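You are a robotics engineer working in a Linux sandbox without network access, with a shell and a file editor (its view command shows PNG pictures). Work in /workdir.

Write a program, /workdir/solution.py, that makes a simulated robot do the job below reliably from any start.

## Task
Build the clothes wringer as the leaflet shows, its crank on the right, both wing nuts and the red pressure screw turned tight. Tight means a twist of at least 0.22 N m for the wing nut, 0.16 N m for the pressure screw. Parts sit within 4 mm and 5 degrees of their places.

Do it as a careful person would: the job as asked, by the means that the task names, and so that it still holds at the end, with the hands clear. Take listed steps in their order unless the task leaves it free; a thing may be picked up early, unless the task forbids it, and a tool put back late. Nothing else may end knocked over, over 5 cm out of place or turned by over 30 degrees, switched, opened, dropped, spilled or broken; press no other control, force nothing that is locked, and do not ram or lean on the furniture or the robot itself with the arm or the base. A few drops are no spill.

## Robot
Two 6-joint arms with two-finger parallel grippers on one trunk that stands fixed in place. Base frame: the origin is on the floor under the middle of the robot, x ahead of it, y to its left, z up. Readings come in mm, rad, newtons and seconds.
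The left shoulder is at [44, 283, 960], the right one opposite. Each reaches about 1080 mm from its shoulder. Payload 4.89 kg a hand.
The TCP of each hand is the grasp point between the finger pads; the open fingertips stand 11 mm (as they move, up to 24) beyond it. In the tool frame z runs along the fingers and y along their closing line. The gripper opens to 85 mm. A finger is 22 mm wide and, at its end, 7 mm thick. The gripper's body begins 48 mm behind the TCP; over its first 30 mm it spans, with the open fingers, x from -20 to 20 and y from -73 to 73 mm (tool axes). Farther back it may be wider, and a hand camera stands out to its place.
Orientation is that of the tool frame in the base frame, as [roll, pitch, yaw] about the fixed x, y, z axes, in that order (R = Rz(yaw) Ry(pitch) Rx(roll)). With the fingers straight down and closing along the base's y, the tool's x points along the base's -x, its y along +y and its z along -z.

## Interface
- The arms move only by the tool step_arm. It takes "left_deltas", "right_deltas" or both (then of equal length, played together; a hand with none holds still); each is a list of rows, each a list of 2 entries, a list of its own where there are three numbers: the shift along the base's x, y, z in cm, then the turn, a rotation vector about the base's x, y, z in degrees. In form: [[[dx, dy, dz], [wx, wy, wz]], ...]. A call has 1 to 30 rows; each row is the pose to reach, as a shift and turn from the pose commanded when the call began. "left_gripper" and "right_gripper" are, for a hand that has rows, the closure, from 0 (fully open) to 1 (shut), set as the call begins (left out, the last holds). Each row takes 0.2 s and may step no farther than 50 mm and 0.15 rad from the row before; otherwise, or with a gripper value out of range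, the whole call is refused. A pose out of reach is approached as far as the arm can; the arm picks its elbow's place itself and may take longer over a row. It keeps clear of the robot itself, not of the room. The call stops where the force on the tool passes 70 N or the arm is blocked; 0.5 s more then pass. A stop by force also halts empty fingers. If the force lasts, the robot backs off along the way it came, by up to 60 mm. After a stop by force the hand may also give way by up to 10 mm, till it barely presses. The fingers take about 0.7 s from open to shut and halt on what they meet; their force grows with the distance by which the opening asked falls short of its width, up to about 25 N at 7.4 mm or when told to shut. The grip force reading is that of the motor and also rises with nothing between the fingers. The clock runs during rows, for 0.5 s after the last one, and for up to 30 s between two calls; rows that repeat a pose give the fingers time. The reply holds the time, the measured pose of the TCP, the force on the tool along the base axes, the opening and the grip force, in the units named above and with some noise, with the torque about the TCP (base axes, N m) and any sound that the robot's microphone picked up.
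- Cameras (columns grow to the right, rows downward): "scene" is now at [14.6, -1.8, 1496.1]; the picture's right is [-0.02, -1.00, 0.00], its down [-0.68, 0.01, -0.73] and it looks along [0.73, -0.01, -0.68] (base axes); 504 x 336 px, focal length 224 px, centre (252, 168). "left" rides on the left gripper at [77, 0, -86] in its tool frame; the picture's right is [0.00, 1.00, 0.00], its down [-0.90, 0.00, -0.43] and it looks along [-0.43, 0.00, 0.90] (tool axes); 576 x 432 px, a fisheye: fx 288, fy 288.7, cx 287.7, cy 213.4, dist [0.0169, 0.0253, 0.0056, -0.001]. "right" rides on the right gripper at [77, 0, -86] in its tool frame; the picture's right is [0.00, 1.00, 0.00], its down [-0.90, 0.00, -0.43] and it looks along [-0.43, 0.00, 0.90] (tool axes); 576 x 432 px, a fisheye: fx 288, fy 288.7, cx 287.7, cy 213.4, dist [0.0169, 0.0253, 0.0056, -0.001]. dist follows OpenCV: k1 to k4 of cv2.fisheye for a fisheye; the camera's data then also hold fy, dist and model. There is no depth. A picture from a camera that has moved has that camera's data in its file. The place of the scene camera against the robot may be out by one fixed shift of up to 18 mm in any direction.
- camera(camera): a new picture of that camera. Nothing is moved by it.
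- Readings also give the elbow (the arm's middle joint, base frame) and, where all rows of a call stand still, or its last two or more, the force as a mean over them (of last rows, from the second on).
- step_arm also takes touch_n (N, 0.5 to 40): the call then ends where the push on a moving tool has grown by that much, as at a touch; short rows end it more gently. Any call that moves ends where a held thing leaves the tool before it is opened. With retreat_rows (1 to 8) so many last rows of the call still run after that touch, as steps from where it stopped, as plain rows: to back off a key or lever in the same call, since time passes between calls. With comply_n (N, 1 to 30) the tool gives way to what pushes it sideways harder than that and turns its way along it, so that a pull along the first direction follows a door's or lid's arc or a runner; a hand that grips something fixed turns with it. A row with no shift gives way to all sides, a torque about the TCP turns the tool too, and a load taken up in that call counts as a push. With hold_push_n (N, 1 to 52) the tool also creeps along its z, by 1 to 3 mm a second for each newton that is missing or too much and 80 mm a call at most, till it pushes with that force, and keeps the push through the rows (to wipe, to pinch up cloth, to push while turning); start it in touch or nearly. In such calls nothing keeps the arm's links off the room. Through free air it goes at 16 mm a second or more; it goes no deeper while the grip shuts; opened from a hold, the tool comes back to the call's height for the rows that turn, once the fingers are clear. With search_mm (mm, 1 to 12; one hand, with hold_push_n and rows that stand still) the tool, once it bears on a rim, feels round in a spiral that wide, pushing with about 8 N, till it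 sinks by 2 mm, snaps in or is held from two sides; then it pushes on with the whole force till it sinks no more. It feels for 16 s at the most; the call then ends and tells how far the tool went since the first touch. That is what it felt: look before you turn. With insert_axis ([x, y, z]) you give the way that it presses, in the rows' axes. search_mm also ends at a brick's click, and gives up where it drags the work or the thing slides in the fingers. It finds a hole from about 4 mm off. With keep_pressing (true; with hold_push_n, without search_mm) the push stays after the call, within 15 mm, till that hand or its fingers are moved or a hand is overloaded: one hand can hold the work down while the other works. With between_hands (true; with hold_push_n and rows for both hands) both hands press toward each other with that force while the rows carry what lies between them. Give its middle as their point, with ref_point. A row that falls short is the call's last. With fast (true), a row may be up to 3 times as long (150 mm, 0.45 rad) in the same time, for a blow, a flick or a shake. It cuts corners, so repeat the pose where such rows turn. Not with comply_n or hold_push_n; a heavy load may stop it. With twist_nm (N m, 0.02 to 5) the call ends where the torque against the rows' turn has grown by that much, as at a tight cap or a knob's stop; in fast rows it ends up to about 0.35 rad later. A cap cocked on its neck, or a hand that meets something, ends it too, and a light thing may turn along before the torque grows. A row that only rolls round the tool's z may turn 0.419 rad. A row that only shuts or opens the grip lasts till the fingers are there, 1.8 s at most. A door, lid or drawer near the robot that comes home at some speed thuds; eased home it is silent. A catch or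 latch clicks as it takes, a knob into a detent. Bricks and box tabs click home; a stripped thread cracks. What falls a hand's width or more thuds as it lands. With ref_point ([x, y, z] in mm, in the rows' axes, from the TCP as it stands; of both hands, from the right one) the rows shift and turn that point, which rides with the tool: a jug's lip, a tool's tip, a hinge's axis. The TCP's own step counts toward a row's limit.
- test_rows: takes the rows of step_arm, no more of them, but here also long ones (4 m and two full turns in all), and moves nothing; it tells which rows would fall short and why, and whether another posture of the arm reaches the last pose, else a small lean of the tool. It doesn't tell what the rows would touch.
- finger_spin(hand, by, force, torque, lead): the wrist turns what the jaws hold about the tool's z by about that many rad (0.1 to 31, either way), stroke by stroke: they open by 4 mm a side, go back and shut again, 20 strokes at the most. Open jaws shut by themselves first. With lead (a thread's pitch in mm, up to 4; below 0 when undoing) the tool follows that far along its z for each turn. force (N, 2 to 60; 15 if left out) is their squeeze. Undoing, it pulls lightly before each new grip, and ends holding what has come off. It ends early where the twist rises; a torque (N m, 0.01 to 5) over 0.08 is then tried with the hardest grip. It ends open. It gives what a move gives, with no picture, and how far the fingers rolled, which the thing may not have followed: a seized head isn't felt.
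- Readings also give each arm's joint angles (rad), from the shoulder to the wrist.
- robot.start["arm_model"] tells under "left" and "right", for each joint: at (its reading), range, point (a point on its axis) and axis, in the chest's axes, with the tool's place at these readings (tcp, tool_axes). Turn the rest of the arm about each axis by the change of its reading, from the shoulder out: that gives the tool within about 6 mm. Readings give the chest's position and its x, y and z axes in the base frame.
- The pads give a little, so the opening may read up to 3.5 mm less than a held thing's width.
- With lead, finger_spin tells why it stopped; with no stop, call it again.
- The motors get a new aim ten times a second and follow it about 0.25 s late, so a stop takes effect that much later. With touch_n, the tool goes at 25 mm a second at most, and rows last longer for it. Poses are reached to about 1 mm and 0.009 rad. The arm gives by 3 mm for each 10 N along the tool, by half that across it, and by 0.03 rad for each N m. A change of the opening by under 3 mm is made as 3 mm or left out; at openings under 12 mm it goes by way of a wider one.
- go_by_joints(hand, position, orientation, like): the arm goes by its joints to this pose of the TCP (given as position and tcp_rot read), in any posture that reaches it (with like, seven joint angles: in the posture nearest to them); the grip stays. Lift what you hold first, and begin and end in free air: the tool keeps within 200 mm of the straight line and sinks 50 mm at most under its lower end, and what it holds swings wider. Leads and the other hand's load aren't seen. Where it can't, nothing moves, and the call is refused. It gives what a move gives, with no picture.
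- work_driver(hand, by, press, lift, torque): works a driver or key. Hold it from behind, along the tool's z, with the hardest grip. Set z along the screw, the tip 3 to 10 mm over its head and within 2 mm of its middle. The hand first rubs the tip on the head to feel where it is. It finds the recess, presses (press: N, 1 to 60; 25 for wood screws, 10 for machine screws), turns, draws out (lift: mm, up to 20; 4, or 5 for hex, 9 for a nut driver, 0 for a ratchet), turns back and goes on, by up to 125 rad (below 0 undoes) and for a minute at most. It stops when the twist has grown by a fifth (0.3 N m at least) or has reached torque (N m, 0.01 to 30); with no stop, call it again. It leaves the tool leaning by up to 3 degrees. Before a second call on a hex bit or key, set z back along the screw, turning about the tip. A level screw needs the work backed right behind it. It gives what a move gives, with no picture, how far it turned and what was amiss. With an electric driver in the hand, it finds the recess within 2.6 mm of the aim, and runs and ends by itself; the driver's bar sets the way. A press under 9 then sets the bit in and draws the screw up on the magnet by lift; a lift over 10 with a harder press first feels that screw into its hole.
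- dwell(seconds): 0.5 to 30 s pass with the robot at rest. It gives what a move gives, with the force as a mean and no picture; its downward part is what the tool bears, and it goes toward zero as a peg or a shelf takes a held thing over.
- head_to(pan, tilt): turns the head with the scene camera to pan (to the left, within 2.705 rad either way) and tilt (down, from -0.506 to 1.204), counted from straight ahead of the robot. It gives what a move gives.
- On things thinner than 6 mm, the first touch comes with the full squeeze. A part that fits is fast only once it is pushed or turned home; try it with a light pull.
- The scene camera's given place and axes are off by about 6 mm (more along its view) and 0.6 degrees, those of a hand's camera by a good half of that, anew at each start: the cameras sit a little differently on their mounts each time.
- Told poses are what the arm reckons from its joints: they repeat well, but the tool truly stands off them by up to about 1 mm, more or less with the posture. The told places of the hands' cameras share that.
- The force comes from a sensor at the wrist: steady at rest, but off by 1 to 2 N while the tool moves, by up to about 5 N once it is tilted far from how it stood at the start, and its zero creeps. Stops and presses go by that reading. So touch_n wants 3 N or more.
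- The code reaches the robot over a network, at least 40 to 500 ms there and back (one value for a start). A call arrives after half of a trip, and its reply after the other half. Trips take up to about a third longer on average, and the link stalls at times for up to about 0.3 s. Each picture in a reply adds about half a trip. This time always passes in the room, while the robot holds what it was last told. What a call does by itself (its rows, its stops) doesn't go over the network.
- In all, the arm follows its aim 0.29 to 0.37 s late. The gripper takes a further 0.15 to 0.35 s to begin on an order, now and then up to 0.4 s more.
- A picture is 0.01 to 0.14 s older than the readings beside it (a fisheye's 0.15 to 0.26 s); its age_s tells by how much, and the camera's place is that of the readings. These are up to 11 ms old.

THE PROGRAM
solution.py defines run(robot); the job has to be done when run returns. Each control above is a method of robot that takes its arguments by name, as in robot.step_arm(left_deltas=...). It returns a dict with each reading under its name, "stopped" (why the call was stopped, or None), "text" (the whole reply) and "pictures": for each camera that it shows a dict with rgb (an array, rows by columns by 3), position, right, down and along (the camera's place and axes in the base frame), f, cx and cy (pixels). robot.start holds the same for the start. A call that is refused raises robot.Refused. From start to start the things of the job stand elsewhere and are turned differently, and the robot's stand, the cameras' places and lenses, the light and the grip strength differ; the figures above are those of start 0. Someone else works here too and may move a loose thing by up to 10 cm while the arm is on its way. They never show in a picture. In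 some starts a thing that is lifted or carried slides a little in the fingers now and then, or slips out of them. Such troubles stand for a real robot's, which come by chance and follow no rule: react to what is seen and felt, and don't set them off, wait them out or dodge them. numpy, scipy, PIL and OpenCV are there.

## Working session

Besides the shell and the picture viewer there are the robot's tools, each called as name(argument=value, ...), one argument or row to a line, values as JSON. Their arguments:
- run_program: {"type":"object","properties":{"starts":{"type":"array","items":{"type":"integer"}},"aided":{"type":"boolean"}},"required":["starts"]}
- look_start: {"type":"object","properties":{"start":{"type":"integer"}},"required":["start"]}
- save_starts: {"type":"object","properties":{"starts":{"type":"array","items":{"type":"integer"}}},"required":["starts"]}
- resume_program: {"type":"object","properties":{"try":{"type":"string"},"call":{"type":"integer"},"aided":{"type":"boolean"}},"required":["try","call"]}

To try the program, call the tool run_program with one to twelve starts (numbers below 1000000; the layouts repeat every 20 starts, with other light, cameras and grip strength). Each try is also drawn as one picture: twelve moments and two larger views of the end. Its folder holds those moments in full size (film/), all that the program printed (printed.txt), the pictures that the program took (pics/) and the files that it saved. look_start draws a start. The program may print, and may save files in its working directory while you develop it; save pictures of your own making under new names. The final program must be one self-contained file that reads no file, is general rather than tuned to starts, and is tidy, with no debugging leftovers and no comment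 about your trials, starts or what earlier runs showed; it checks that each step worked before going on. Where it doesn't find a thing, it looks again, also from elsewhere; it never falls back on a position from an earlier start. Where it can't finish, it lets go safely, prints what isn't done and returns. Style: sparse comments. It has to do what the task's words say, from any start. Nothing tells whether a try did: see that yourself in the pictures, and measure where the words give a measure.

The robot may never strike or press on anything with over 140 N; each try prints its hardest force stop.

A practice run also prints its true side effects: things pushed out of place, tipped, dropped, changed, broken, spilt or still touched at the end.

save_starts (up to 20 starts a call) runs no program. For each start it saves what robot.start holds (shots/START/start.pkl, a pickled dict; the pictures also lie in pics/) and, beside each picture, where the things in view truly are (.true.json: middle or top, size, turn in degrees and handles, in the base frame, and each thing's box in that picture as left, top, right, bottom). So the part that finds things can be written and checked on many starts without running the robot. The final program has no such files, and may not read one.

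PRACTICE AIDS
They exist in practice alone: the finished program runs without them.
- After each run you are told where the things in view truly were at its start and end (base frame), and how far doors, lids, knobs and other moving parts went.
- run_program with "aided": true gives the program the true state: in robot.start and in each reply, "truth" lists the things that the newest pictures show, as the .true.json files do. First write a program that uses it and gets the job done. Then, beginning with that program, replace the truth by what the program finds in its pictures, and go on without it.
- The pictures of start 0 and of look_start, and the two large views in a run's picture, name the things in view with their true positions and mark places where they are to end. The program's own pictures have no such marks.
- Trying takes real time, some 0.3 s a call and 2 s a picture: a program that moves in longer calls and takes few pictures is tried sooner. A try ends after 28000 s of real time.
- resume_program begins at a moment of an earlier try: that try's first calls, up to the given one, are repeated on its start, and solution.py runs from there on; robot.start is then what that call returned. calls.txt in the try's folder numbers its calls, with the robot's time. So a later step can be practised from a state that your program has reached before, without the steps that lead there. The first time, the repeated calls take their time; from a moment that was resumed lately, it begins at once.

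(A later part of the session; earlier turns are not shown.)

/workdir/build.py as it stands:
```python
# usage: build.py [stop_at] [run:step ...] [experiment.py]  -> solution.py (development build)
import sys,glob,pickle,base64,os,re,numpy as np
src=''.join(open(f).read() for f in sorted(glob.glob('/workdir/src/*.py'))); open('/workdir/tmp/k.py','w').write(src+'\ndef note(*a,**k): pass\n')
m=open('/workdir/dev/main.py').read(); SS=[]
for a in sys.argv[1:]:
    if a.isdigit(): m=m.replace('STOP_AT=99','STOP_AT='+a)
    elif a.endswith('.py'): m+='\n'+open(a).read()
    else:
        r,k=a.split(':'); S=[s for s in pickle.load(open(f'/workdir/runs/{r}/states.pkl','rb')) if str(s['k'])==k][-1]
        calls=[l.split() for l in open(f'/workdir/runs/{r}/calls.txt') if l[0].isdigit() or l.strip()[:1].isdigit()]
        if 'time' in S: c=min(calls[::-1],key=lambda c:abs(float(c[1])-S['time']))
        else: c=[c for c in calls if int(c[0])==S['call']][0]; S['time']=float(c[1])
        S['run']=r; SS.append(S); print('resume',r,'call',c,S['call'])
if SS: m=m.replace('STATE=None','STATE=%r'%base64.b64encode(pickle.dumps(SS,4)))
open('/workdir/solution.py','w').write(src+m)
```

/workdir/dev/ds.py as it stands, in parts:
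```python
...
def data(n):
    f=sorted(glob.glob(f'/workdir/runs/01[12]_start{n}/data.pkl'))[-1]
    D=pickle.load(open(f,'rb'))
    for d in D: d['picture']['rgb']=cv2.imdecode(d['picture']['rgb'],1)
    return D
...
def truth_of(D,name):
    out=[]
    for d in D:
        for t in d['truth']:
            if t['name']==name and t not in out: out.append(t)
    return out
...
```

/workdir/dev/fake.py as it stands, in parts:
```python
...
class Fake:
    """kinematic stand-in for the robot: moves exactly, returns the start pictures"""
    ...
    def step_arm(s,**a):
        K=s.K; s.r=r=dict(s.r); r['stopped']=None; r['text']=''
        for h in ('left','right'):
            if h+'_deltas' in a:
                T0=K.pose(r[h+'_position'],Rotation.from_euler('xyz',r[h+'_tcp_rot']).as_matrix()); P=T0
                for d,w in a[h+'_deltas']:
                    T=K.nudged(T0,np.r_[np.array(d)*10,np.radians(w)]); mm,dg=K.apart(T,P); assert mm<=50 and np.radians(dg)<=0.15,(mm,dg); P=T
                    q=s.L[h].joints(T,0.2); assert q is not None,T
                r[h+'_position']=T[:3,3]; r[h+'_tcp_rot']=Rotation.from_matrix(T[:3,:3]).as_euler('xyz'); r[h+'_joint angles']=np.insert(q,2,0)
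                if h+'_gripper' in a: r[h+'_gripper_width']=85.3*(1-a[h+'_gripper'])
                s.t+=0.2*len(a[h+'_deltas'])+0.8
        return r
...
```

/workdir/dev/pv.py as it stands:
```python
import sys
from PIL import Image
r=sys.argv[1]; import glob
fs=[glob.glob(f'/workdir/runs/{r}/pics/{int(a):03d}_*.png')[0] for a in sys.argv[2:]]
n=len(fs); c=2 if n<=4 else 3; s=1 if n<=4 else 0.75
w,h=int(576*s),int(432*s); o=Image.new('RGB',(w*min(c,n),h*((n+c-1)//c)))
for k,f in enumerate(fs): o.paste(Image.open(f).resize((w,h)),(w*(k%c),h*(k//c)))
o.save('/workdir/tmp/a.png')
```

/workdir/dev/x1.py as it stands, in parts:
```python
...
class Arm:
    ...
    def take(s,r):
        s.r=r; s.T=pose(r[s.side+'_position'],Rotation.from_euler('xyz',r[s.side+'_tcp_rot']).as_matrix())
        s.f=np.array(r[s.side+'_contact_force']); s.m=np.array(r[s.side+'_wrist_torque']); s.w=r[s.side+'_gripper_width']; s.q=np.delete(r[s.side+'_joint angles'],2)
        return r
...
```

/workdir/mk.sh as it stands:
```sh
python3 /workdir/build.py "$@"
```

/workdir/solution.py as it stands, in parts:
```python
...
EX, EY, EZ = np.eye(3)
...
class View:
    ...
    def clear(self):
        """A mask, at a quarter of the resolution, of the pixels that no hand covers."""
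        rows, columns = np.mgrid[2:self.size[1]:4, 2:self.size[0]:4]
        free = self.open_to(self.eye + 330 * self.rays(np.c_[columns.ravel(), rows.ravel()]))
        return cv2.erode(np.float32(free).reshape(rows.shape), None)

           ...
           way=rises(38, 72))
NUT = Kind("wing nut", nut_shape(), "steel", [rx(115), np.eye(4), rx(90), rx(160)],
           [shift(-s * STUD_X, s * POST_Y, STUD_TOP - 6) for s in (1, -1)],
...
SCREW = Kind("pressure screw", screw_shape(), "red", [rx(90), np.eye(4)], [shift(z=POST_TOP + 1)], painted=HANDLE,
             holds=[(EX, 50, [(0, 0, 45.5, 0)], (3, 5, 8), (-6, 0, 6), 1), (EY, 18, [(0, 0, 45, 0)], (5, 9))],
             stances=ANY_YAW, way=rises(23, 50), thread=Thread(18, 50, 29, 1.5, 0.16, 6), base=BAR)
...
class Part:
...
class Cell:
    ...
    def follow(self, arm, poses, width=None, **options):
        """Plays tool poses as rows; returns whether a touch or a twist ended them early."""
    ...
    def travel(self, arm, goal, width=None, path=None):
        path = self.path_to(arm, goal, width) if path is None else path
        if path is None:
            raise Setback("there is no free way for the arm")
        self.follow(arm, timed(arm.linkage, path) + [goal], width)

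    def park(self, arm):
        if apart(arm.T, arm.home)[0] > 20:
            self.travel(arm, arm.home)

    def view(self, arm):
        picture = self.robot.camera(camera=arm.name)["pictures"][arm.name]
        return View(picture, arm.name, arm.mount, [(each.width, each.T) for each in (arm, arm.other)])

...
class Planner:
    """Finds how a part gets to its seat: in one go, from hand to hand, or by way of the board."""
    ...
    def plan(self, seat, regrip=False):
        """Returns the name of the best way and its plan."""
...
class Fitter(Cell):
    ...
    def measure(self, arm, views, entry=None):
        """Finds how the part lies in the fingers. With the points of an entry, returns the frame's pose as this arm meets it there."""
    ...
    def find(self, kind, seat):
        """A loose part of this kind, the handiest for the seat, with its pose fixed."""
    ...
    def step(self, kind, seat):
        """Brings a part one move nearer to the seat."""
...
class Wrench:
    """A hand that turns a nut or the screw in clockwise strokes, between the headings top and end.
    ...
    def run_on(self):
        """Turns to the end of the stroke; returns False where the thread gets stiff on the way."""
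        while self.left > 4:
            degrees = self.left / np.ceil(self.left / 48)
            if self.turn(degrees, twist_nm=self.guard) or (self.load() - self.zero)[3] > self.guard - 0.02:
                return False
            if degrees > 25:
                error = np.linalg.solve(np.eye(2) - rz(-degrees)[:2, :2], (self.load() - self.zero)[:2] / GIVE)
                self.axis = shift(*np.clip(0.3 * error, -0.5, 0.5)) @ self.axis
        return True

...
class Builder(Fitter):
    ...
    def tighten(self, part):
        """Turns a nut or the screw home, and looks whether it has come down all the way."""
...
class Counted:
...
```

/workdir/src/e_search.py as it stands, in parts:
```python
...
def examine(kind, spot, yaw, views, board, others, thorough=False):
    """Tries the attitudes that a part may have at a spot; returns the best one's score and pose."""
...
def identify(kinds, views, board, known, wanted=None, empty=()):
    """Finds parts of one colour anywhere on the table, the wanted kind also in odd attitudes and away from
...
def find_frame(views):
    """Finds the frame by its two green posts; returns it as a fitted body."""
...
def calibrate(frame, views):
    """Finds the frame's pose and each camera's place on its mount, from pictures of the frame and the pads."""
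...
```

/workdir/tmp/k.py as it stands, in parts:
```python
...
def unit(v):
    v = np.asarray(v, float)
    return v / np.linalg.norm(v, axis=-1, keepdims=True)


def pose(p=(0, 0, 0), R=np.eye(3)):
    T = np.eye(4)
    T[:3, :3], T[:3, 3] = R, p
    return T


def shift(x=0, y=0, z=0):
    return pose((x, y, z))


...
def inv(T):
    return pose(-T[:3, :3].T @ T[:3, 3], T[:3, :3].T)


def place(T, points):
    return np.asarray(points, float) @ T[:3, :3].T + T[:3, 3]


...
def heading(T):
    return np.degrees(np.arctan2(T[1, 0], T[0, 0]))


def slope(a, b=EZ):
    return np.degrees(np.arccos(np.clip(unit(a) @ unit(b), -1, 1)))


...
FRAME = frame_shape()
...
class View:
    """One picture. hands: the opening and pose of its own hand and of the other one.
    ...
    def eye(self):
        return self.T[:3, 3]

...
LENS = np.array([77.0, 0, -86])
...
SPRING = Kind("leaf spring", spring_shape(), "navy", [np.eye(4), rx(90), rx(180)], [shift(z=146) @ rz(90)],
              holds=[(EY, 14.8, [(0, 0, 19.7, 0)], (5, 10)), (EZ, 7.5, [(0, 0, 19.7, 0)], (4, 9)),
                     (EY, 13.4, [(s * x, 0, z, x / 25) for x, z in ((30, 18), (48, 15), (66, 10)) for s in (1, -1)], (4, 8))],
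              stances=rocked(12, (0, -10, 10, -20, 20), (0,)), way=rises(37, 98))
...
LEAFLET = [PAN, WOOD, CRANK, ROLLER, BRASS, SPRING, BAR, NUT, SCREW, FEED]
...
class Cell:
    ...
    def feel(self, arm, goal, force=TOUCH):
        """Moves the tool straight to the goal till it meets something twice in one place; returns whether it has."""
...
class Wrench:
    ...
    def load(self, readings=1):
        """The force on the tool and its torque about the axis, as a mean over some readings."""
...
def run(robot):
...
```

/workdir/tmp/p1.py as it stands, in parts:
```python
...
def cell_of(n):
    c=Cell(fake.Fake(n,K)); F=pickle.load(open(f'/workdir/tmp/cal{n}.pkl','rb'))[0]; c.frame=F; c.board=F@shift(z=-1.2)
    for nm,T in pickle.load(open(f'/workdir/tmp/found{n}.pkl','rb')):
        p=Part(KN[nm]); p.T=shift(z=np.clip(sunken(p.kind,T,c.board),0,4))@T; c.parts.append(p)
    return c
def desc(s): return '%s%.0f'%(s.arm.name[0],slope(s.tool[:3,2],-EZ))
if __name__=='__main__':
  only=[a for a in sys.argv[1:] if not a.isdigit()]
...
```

View /workdir/tmp/a.png

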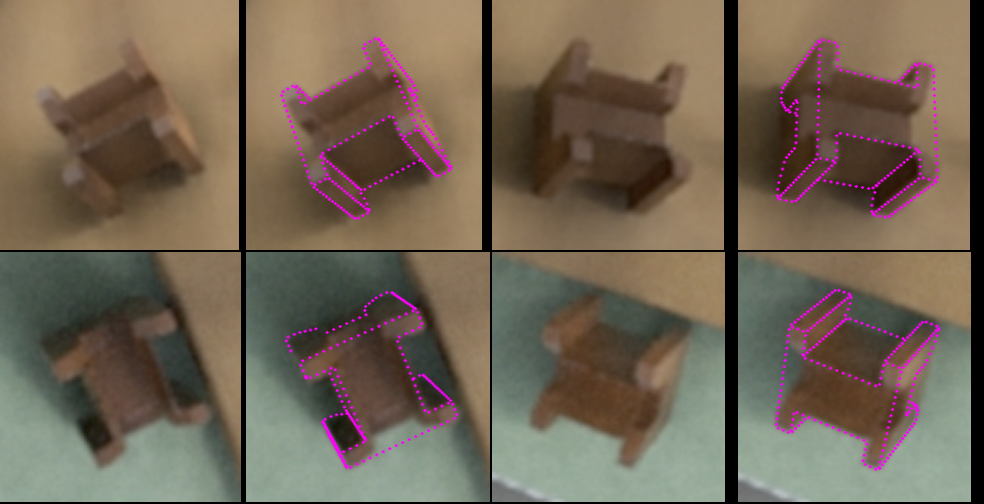

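```bash
cd /workdir && export OMP_NUM_THREADS=1 OPENBLAS_NUM_THREADS=1; cat > dev/pics.py <<'E'
# views from a run's saved pictures (tool pose from the camera's told pose)
import sys,json,glob; sys.path[:0]=['/workdir/dev']
from ds import *
CAM=pose(LENS,np.c_[[0,1,0],unit([-0.9,0,-0.43]),unit([-0.43,0,0.9])])
def pic_view(run,k,mounts=None,width=85):
    f=glob.glob(f'/workdir/runs/{run}/pics/{k:03d}_*.png')[0]; p=json.load(open(f[:-3]+'json')); p['rgb']=cv2.imread(f)[...,::-1]; name=f[:-4].split('_')[-1]
    T=pose(p['position'],np.c_[p['right'],p['down'],p['along']])@inv(CAM)
    return View(p,name,np.eye(4) if mounts is None else mounts[name],[(width,T)])
E
cat > tmp/s6.py <<'E'
import sys,time; sys.path[:0]=['/workdir/dev']
from pics import *
R='021_start32'; import os
ks=sorted(int(f[:3]) for f in os.listdir(f'runs/{R}/pics') if f.endswith('png') and 'scene' not in f)[2:14]
vs=[pic_view(R,k,None,w) for k,w in zip(ks,[85,85]+[85,85,50,85,20]*2)]
b,M=calibrate(find_frame(vs[:2]).T,vs); F=b.T; B=F@shift(z=-1.2)
vs=[pic_view(R,k,M) for k in (417,419,421,425,427,429)]
known=[(FRAME,F)]+[(k.shape,F@s) for k in LEAFLET[:5] for s in k.seats]
for w in (None,SPRING):
    t=time.time(); (s,T),=identify([SPRING],vs,B,known,w); print(s,place(inv(B),place(T,SPRING.shape.middle)),heading(T),slope(T[:3,2]),time.time()-t)
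t=time.time(); s,T=examine(SPRING,place(T,SPRING.shape.middle),heading(T),vs,B,known,True); print(s,place(inv(B),place(T,SPRING.shape.middle)),heading(T),slope(T[:3,2]),time.time()-t)
D=data(1); print([(t['yaw']) for t in truth_of(D,'feed board')],[heading(T) for n,T in pickle.load(open('tmp/found1.pkl','rb')) if 'feed' in n]); D=data(0); print([(t['yaw']) for t in truth_of(D,'feed board')],[heading(T) for n,T in pickle.load(open('tmp/found0.pkl','rb')) if 'feed' in n])
E
python3 tmp/s6.py; (timeout 560 python3 tmp/p1.py 1 3 5 7 9 11 13 15 17 19 > tmp/o1.txt 2>&1 & timeout 560 python3 tmp/p1.py 0 2 4 6 8 10 12 14 16 18 > tmp/o2.txt 2>&1; wait; cat tmp/o1.txt tmp/o2.txt | sed -e 's/ | / /g' -e 's/:S/:/g' | cut -c1-260)
```

```text
1.2181727583718422 [ -81.78 -266.23    9.25] -16.607476924156874 103.17869142020524 3.7743678092956543
1.2181727583718422 [ -81.78 -266.23    9.25] -16.607476924156874 103.17869142020524 3.5040252208709717
1.2320933624766273 [ -81.73 -266.2     9.34] -16.6040743777589 103.88619185432161 2.6104681491851807
[1.0, 0.0] [np.float64(0.8302200149019631)]
[-4.0] [np.float64(-3.6427436747385387)]
1 dr:1.9 l15>l17 wo:3.4 l32>l30 wo:2.2 r28>r30 cr:0.7 r9>r60 pl:1.2 l11>l30 br:B4.4 l90>l0 9s br:2.3 r31>r30 le:2.4 r45>r46 to:3.8 l45>l45 wi:2.7 l29>l90 wi:B4.7 r14>r15 pr:2.0 l2>l90 fe:H3.0 r2>r0l63
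3 dr:1.0 l14>l15 wo:1.2 l59>l60 wo:2.5 r30>r30 cr:0.7 r10>r60 pl:0.3 l1>l15 br:2.3 l30>l30 br:2.0 r16>r15 le:0.7 r30>r30 to:1.4 l12>l15 wi:2.9 r22>r90 wi:3.3 l26>l90 pr:1.7 r1>r90 fe:H2.9 r1>r0l63
5 dr:H5.0 l45>l45r15 wo:1.5 r44>r45 wo:2.7 r45>r45 cr:0.7 r9>r60 pl:4.6 r47>r52 6s br:2.5 r43>r45 br:2.5 r29>r30 le:3.4 r30>r35 to:H3.8 l0>l60r33 4s wi:2.9 r24>r90 wi:1.9 r32>r30 pr:4.5 r18>r90 fe:H3.2 r0>r0l63
7 dr:1.6 l17>l15 wo:1.6 l44>l45 wo:1.2 l60>l60 cr:0.6 r10>r60 pl:0.6 l2>l15 br:2.3 l30>l30 br:B3.3 r1>r0 6s le:1.9 l30>l31 to:3.2 l45>l45 wi:2.9 l25>l90 wi:4.7 l85>l75 pr:A1.2 r0>r0 4s fe:H3.0 r1>r0l63
9 dr:1.1 l15>l15 wo:2.5 r44>r45 wo:1.5 l44>l45 cr:0.7 l10>l60 pl:0.8 l13>l15 br:2.4 r30>r30 br:2.0 l16>l15 le:0.4 r15>r15 to:0.2 l1>l0 wi:3.3 r30>r90 wi:B5.0 r35>r60 7s pr:1.3 l3>l0 fe:H3.6 l15>l15r63
11 dr:1.7 l15>l17 wo:1.2 l59>l60 wo:2.6 r30>r30 cr:0.7 r8>r60 pl:1.3 l10>l30 br:2.2 l29>l30 br:2.3 r30>r30 le:2.7 r45>r46 to:4.6 l45>l45 wi:2.8 l25>l90 wi:3.0 l40>l75 pr:1.8 l0>l90 fe:H2.9 r0>r0l63
13 dr:1.4 l15>l15 wo:1.6 r44>r45 wo:1.6 r45>r45 cr:0.7 r9>r60 pl:0.5 l15>l21 br:2.3 l29>l30 br:2.1 r16>r15 le:1.2 r45>r45 to:1.7 r45>r45 wi:3.8 l28>l90 wi:B4.9 r36>r60 6s pr:B5.1 r60>r60 fe:H3.3 r21>r0l63
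15 dr:1.1 l15>l15 wo:1.1 r60>r60 wo:1.6 r45>r45 cr:0.7 r10>r60 pl:0.2 l4>l15 br:2.5 l14>l15 br:2.0 r15>r15 le:0.4 r15>r15 to:0.2 l1>l0 wi:4.3 l26>l90 wi:1.1 r2>r0 pr:2.3 r1>r90 fe:H3.5 r1>r0l63
17 dr:1.1 l16>l15 wo:2.6 r46>r45 wo:1.8 r22>r45 cr:0.7 r9>r60 pl:0.6 r18>r15 br:B4.3 l88>l0 22s br:2.2 r15>r15 le:0.4 r15>r15 to:0.9 r1>r0 wi:2.7 r28>r90 wi:2.8 r26>r90 pr:2.5 l4>l90 fe:H3.2 r2>r0l63
19 dr:3.3 l9>l15 wo:1.8 l46>l45 wo:2.3 r31>r30 cr:0.7 r9>r60 pl:1.5 l5>l30 br:2.5 l38>l30 br:2.4 r15>r15 le:2.2 r45>r46 to:4.7 l60>l60 wi:3.7 r53>r60 wi:A1.9 r0>r0 pr:4.6 r14>r75 fe:H2.6 r3>r0l63
0 dr:1.2 l19>l15 wo:2.7 l29>l30 wo:1.8 l44>l45 cr:0.7 r9>r60 pl:0.2 l7>l15 br:2.3 r53>r30 br:2.5 r30>r30 le:0.5 r15>r15 to:1.4 l15>l15 wi:3.0 r25>r90 wi:2.9 r27>r90 pr:1.8 r2>r90 fe:H3.3 r1>r0l63
2 dr:1.1 l15>l15 wo:2.3 l63>l60 wo:1.1 r59>r60 cr:0.5 l10>l70 pl:0.2 l12>l15 br:2.2 l16>l15 br:2.2 l15>l15 le:0.3 l1>l0 to:0.2 l1>l0 wi:2.7 r27>r90 wi:A1.8 l0>l0 4s pr:1.9 r1>r90 fe:H2.6 r8>r0l63
4 dr:H4.8 l45>l45r15 wo:1.6 l46>l45 wo:1.5 r44>r45 cr:0.7 r9>r60 pl:1.5 l13>l45 br:2.2 l30>l30 br:2.5 r15>r15 le:2.3 r45>r46 to:H2.9 l1>l30r61 wi:A2.3 l0>l0 6s wi:2.7 r27>r90 pr:2.3 r18>r90 fe:3.9 r45>r63
6 dr:1.2 l15>l15 wo:1.5 l47>l45 wo:1.5 r43>r45 cr:0.7 r9>r60 pl:0.2 l10>l15 br:2.3 l30>l30 br:2.6 l45>l45 le:0.7 r30>r30 to:1.2 r15>r15 wi:A2.1 r0>r0 5s wi:2.8 r25>r90 pr:2.0 l5>l90 fe:H3.1 r2>r0l63
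8 dr:2.7 l1>l15 wo:1.6 l46>l45 wo:1.5 l43>l45 cr:0.7 r8>r60 pl:1.2 l9>l30 br:2.3 l31>l30 br:2.3 r31>r30 le:3.0 l45>l46 to:4.9 l60>l60 wi:1.6 l13>l15 wi:2.9 r25>r90 pr:6.2 l15>l75 fe:H3.2 r0>r0l63
10 dr:1.6 l15>l17 wo:1.9 l45>l45 wo:1.5 l45>l45 cr:1.5 r18>r61 pl:0.5 l17>l21 br:2.4 l31>l30 br:2.5 l30>l30 le:2.1 l30>l31 to:2.9 l45>l45 wi:3.0 l7>l90 wi:A2.5 l0>l0 4s pr:B5.8 r16>r15 fe:H3.0 r13>r0l63
12 dr:1.1 l15>l15 wo:1.3 l27>l45 wo:1.2 l60>l60 cr:0.7 r9>r60 pl:0.2 l7>l15 br:3.9 l29>l30 br:2.0 l39>l15 le:0.6 l15>l15 to:0.5 l1>l0 wi:A2.2 l0>l0 wi:2.8 l26>l90 pr:3.3 r9>r90 fe:H3.1 r6>r0l62
14 dr:1.1 l15>l15 wo:1.1 l61>l60 wo:2.4 r40>r30 cr:1.3 r11>r60 pl:0.3 l1>l15 br:2.3 r30>r30 br:2.2 r15>r15 le:0.6 r15>r15 to:0.6 r15>r15 wi:3.1 l72>l45 wi:A1.9 r25>r25 4s pr:3.1 l19>l90 fe:H3.5 r12>r0l63
16 dr:1.1 l15>l15 wo:1.5 r45>r45 wo:1.4 r35>r45 cr:0.7 r9>r60 pl:0.2 l12>l15 br:2.4 l30>l30 br:3.0 r15>r15 4s le:0.9 r15>r15 to:0.6 l15>l15 wi:A1.8 l0>l0 4s wi:5.0 r13>r105 pr:3.0 l20>l90 fe:H3.0 r0>r0l63
18 dr:1.1 l16>l15 wo:1.5 l44>l45 wo:1.9 r73>r60 cr:0.7 r9>r60 pl:0.3 l7>l15 br:2.3 l30>l30 br:2.1 r16>r15 le:0.7 r30>r30 to:0.7 l15>l15 wi:3.0 r25>r90 wi:A1.9 r0>r0 pr:2.1 l1>l90 fe:H3.0 r4>r0l63
```

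```bash
cd /workdir && export OMP_NUM_THREADS=1 OPENBLAS_NUM_THREADS=1; cat > tmp/t5.py <<'E'
from p1 import *
import solution as S, os
os.chdir('/workdir/tmp')
def build(n,F,upto=12):
    c0=cell_of(n); c=S.Builder(S.Counted(F(n,S))); c.frame,c.board=c0.frame,c0.board; S.NOW[:]='wing nut',c
    for kind in S.LEAFLET:
        for k,seat in enumerate(kind.seats):
            p=S.Part(kind); c.parts.append(p)
            if len(c.parts)<=upto: p.T=c.frame@seat; p.seat=seat
            else: p.T=[q.T for q in c0.parts if q.kind.name==kind.name][k]
    return c
if __name__=='__main__':
  class F(fake.Fake):
    turned=0
    def step_arm(s,**a):
        y={h:s.r[h+'_tcp_rot'] for h in('left','right')}; r=fake.Fake.step_arm(s,**a)
        for h in('left','right'):
            r[h+'_gripper_width']=max(r[h+'_gripper_width'],15); shut=r[h+'_gripper_width']<16
            if shut: s.turned-=np.degrees((Rotation.from_euler('xyz',r[h+'_tcp_rot'])*Rotation.from_euler('xyz',y[h]).inv()).as_rotvec()[2])
            r[h+'_wrist_torque']=[0,0,shut*min(0.03+max(0,s.turned-2160)*0.011,0.9)]
            if shut and 'twist_nm' in a and s.turned>2175: r['stopped']='asked'
        return r
  for n in range(20):
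    c=build(n,F); out=[]
    for k in (9,10,11):
        try: w=S.Wrench(c,c.parts[k]); out.append('%s%.0f/%d'%(w.arm.name[0],slope(w.hold[:3,2],-EZ),w.length))
        except S.Setback: out.append('NONE')
    print(n,*out,end=' | ')
  print()
  c=build(11,F); S.LOG.clear()
  for a in c.arms: c.park(a)
  c.read_wings=lambda *a:8; c.refind_frame=lambda:0
  c.tighten(c.parts[9]); print(len(S.LOG),c.robot.r.turned,*S.LOG[:5],*S.LOG[-7:],sep='\n')
  for n,k in ((11,3),(5,8),(11,9)):
    c=build(n,F,k); S.LOG.clear(); p=c.parts[k]; c.refind_frame=lambda:0
    for a in c.arms: c.park(a)
    how,pl=S.Planner(c,p).plan(p.kind.seats[0]); arm=pl.first.arm; c.travel(arm,S.shift(z=55)@pl.first.tool); arm.load,arm.grip=p,S.inv(pl.first.grasp.T); c.follow(arm,[arm.T],pl.first.grasp.width)
    c.measure(arm,[c.view(arm)]); arm.grip=S.inv(pl.first.grasp.T); p.T=arm.T@arm.grip; c.measure=lambda *a:c.frame
    for _ in range(2):
        if arm.load:
            try: c.step(p.kind,p.kind.seats[0])
            except S.Setback as e: print('SB',e)
    print(*[l[:90] for l in S.LOG[-4:]],sep='\n')
  c=build(11,F,11); S.LOG.clear()
  for a in c.arms: c.park(a)
  t=time.time()
  try: c.find(S.SCREW,S.SCREW.seats[0])
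  except S.Setback as e: print('SB',e)
  print(time.time()-t,*[l[:90] for l in S.LOG[-3:]],sep='\n')
E
timeout 570 python3 tmp/t5.py
```

```text
0 l0/180 r0/180 l15/90 | 1 l30/90 r30/90 r45/90 | 2 l0/180 r0/180 l0/180 | 3 l0/180 r15/90 l15/90 | 4 l30/90 r30/90 r45/90 | 5 r60/90 r45/90 r45/90 | 6 l0/180 r0/180 l15/90 | 7 l15/90 r45/90 l30/90 | 8 l30/90 r45/90 l45/90 | 9 l0/180 r0/180 r0/180 | 10 l15/90 r60/90 l30/90 | 11 l15/90 r45/90 l45/90 | 12 l0/180 r15/90 l0/180 | 13 l15/90 r15/90 l30/90 | 14 l0/180 r0/180 r15/90 | 15 l0/180 r0/180 l0/180 | 16 l0/180 r0/180 r15/90 | 17 l0/180 r0/180 r0/180 | 18 l0/180 r15/90 l15/90 | 19 l30/90 r30/90 l45/90 | 
89
2190.9543350321524
2 0s swing 1.35 left 15.00 -330.00 90.00
9 0s   shut 15.00 (0.0 0.0 0.0) 0.03
10 0s   turn False 29.98 (0.0 0.0 0.0) 0.03 24.97 (922.6 149.7)
11 0s   turn False 0.00 (0.0 0.0 0.0) 0.03 24.80 (922.6 149.7)
14 0s   shut 15.00 (0.0 0.0 0.0) 0.03
143 0s    loads (0.0 0.0 0.0)
143 0s   probe 0.33
144 0s   shut 15.00 (0.0 0.0 0.0) 0.33
145 0s   turn False 29.00 (0.0 0.0 0.0) 0.37 24.80 (922.6 149.7)
147 0s    loads (0.4 0.4 0.4)
150 0s    loads (0.0 0.0 0.0)
150 0s   probe 0.37
178 0s   leg False (0.0 0.0 32.5) (0.0 0.0 0.0)
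179 0s   leg False (0.0 0.0 0.0) (0.0 0.0 0.0)
179 0s descend -1.50
184 0s confirm 0.07 331.77 (2.4 1.5) (2.2 -0.5 -0.6 -0.2 -1.1 1.5) #1
SB the fingers missed the part
SB there is no free way for the arm
189 0s measure 0.24 161.00 (11.0 -0.3 10.0 0.7 13.5 1.3) (0.8 0.5 1.0) #2
189 0s plan top bar hand (3.3 left 0.3)
196 0s grip 15.00 20 (0.0 0.0 0.0)
197 0s plan top bar hand (3.1 left 59.9)
206 0s frame 0.05 196.45 (-0.5 0.8 0.0 -0.0 -0.0 -0.1)
218 0s   leg False (0.0 0.0 0.0) (0.0 0.0 0.0)
218 0s descend -1.50
222 0s confirm 0.11 179.02 (2.2 1.6) (2.0 0.7 -0.5 -1.6 -0.2 -1.5) #4
SB the pressure screw is nowhere to be seen
233.37278985977173
328 0s close pressure screw 0.19 (67.3 124.8) (136.6 -167.4 16.0) 96.44
350 0s stock top bar (0.4) ((-97.2 -494.5 2.8)) T350:(-215 25 5)/93.0 350:(-186 -74 6)/166
350 0s stock pressure screw (0.2) ((122.6 -270.3 -8.5)) T350:(-215 25 5)/93.0 350:(-186 -7
```

```bash
cd /workdir && ./mk.sh
```

```text
(no output)
```

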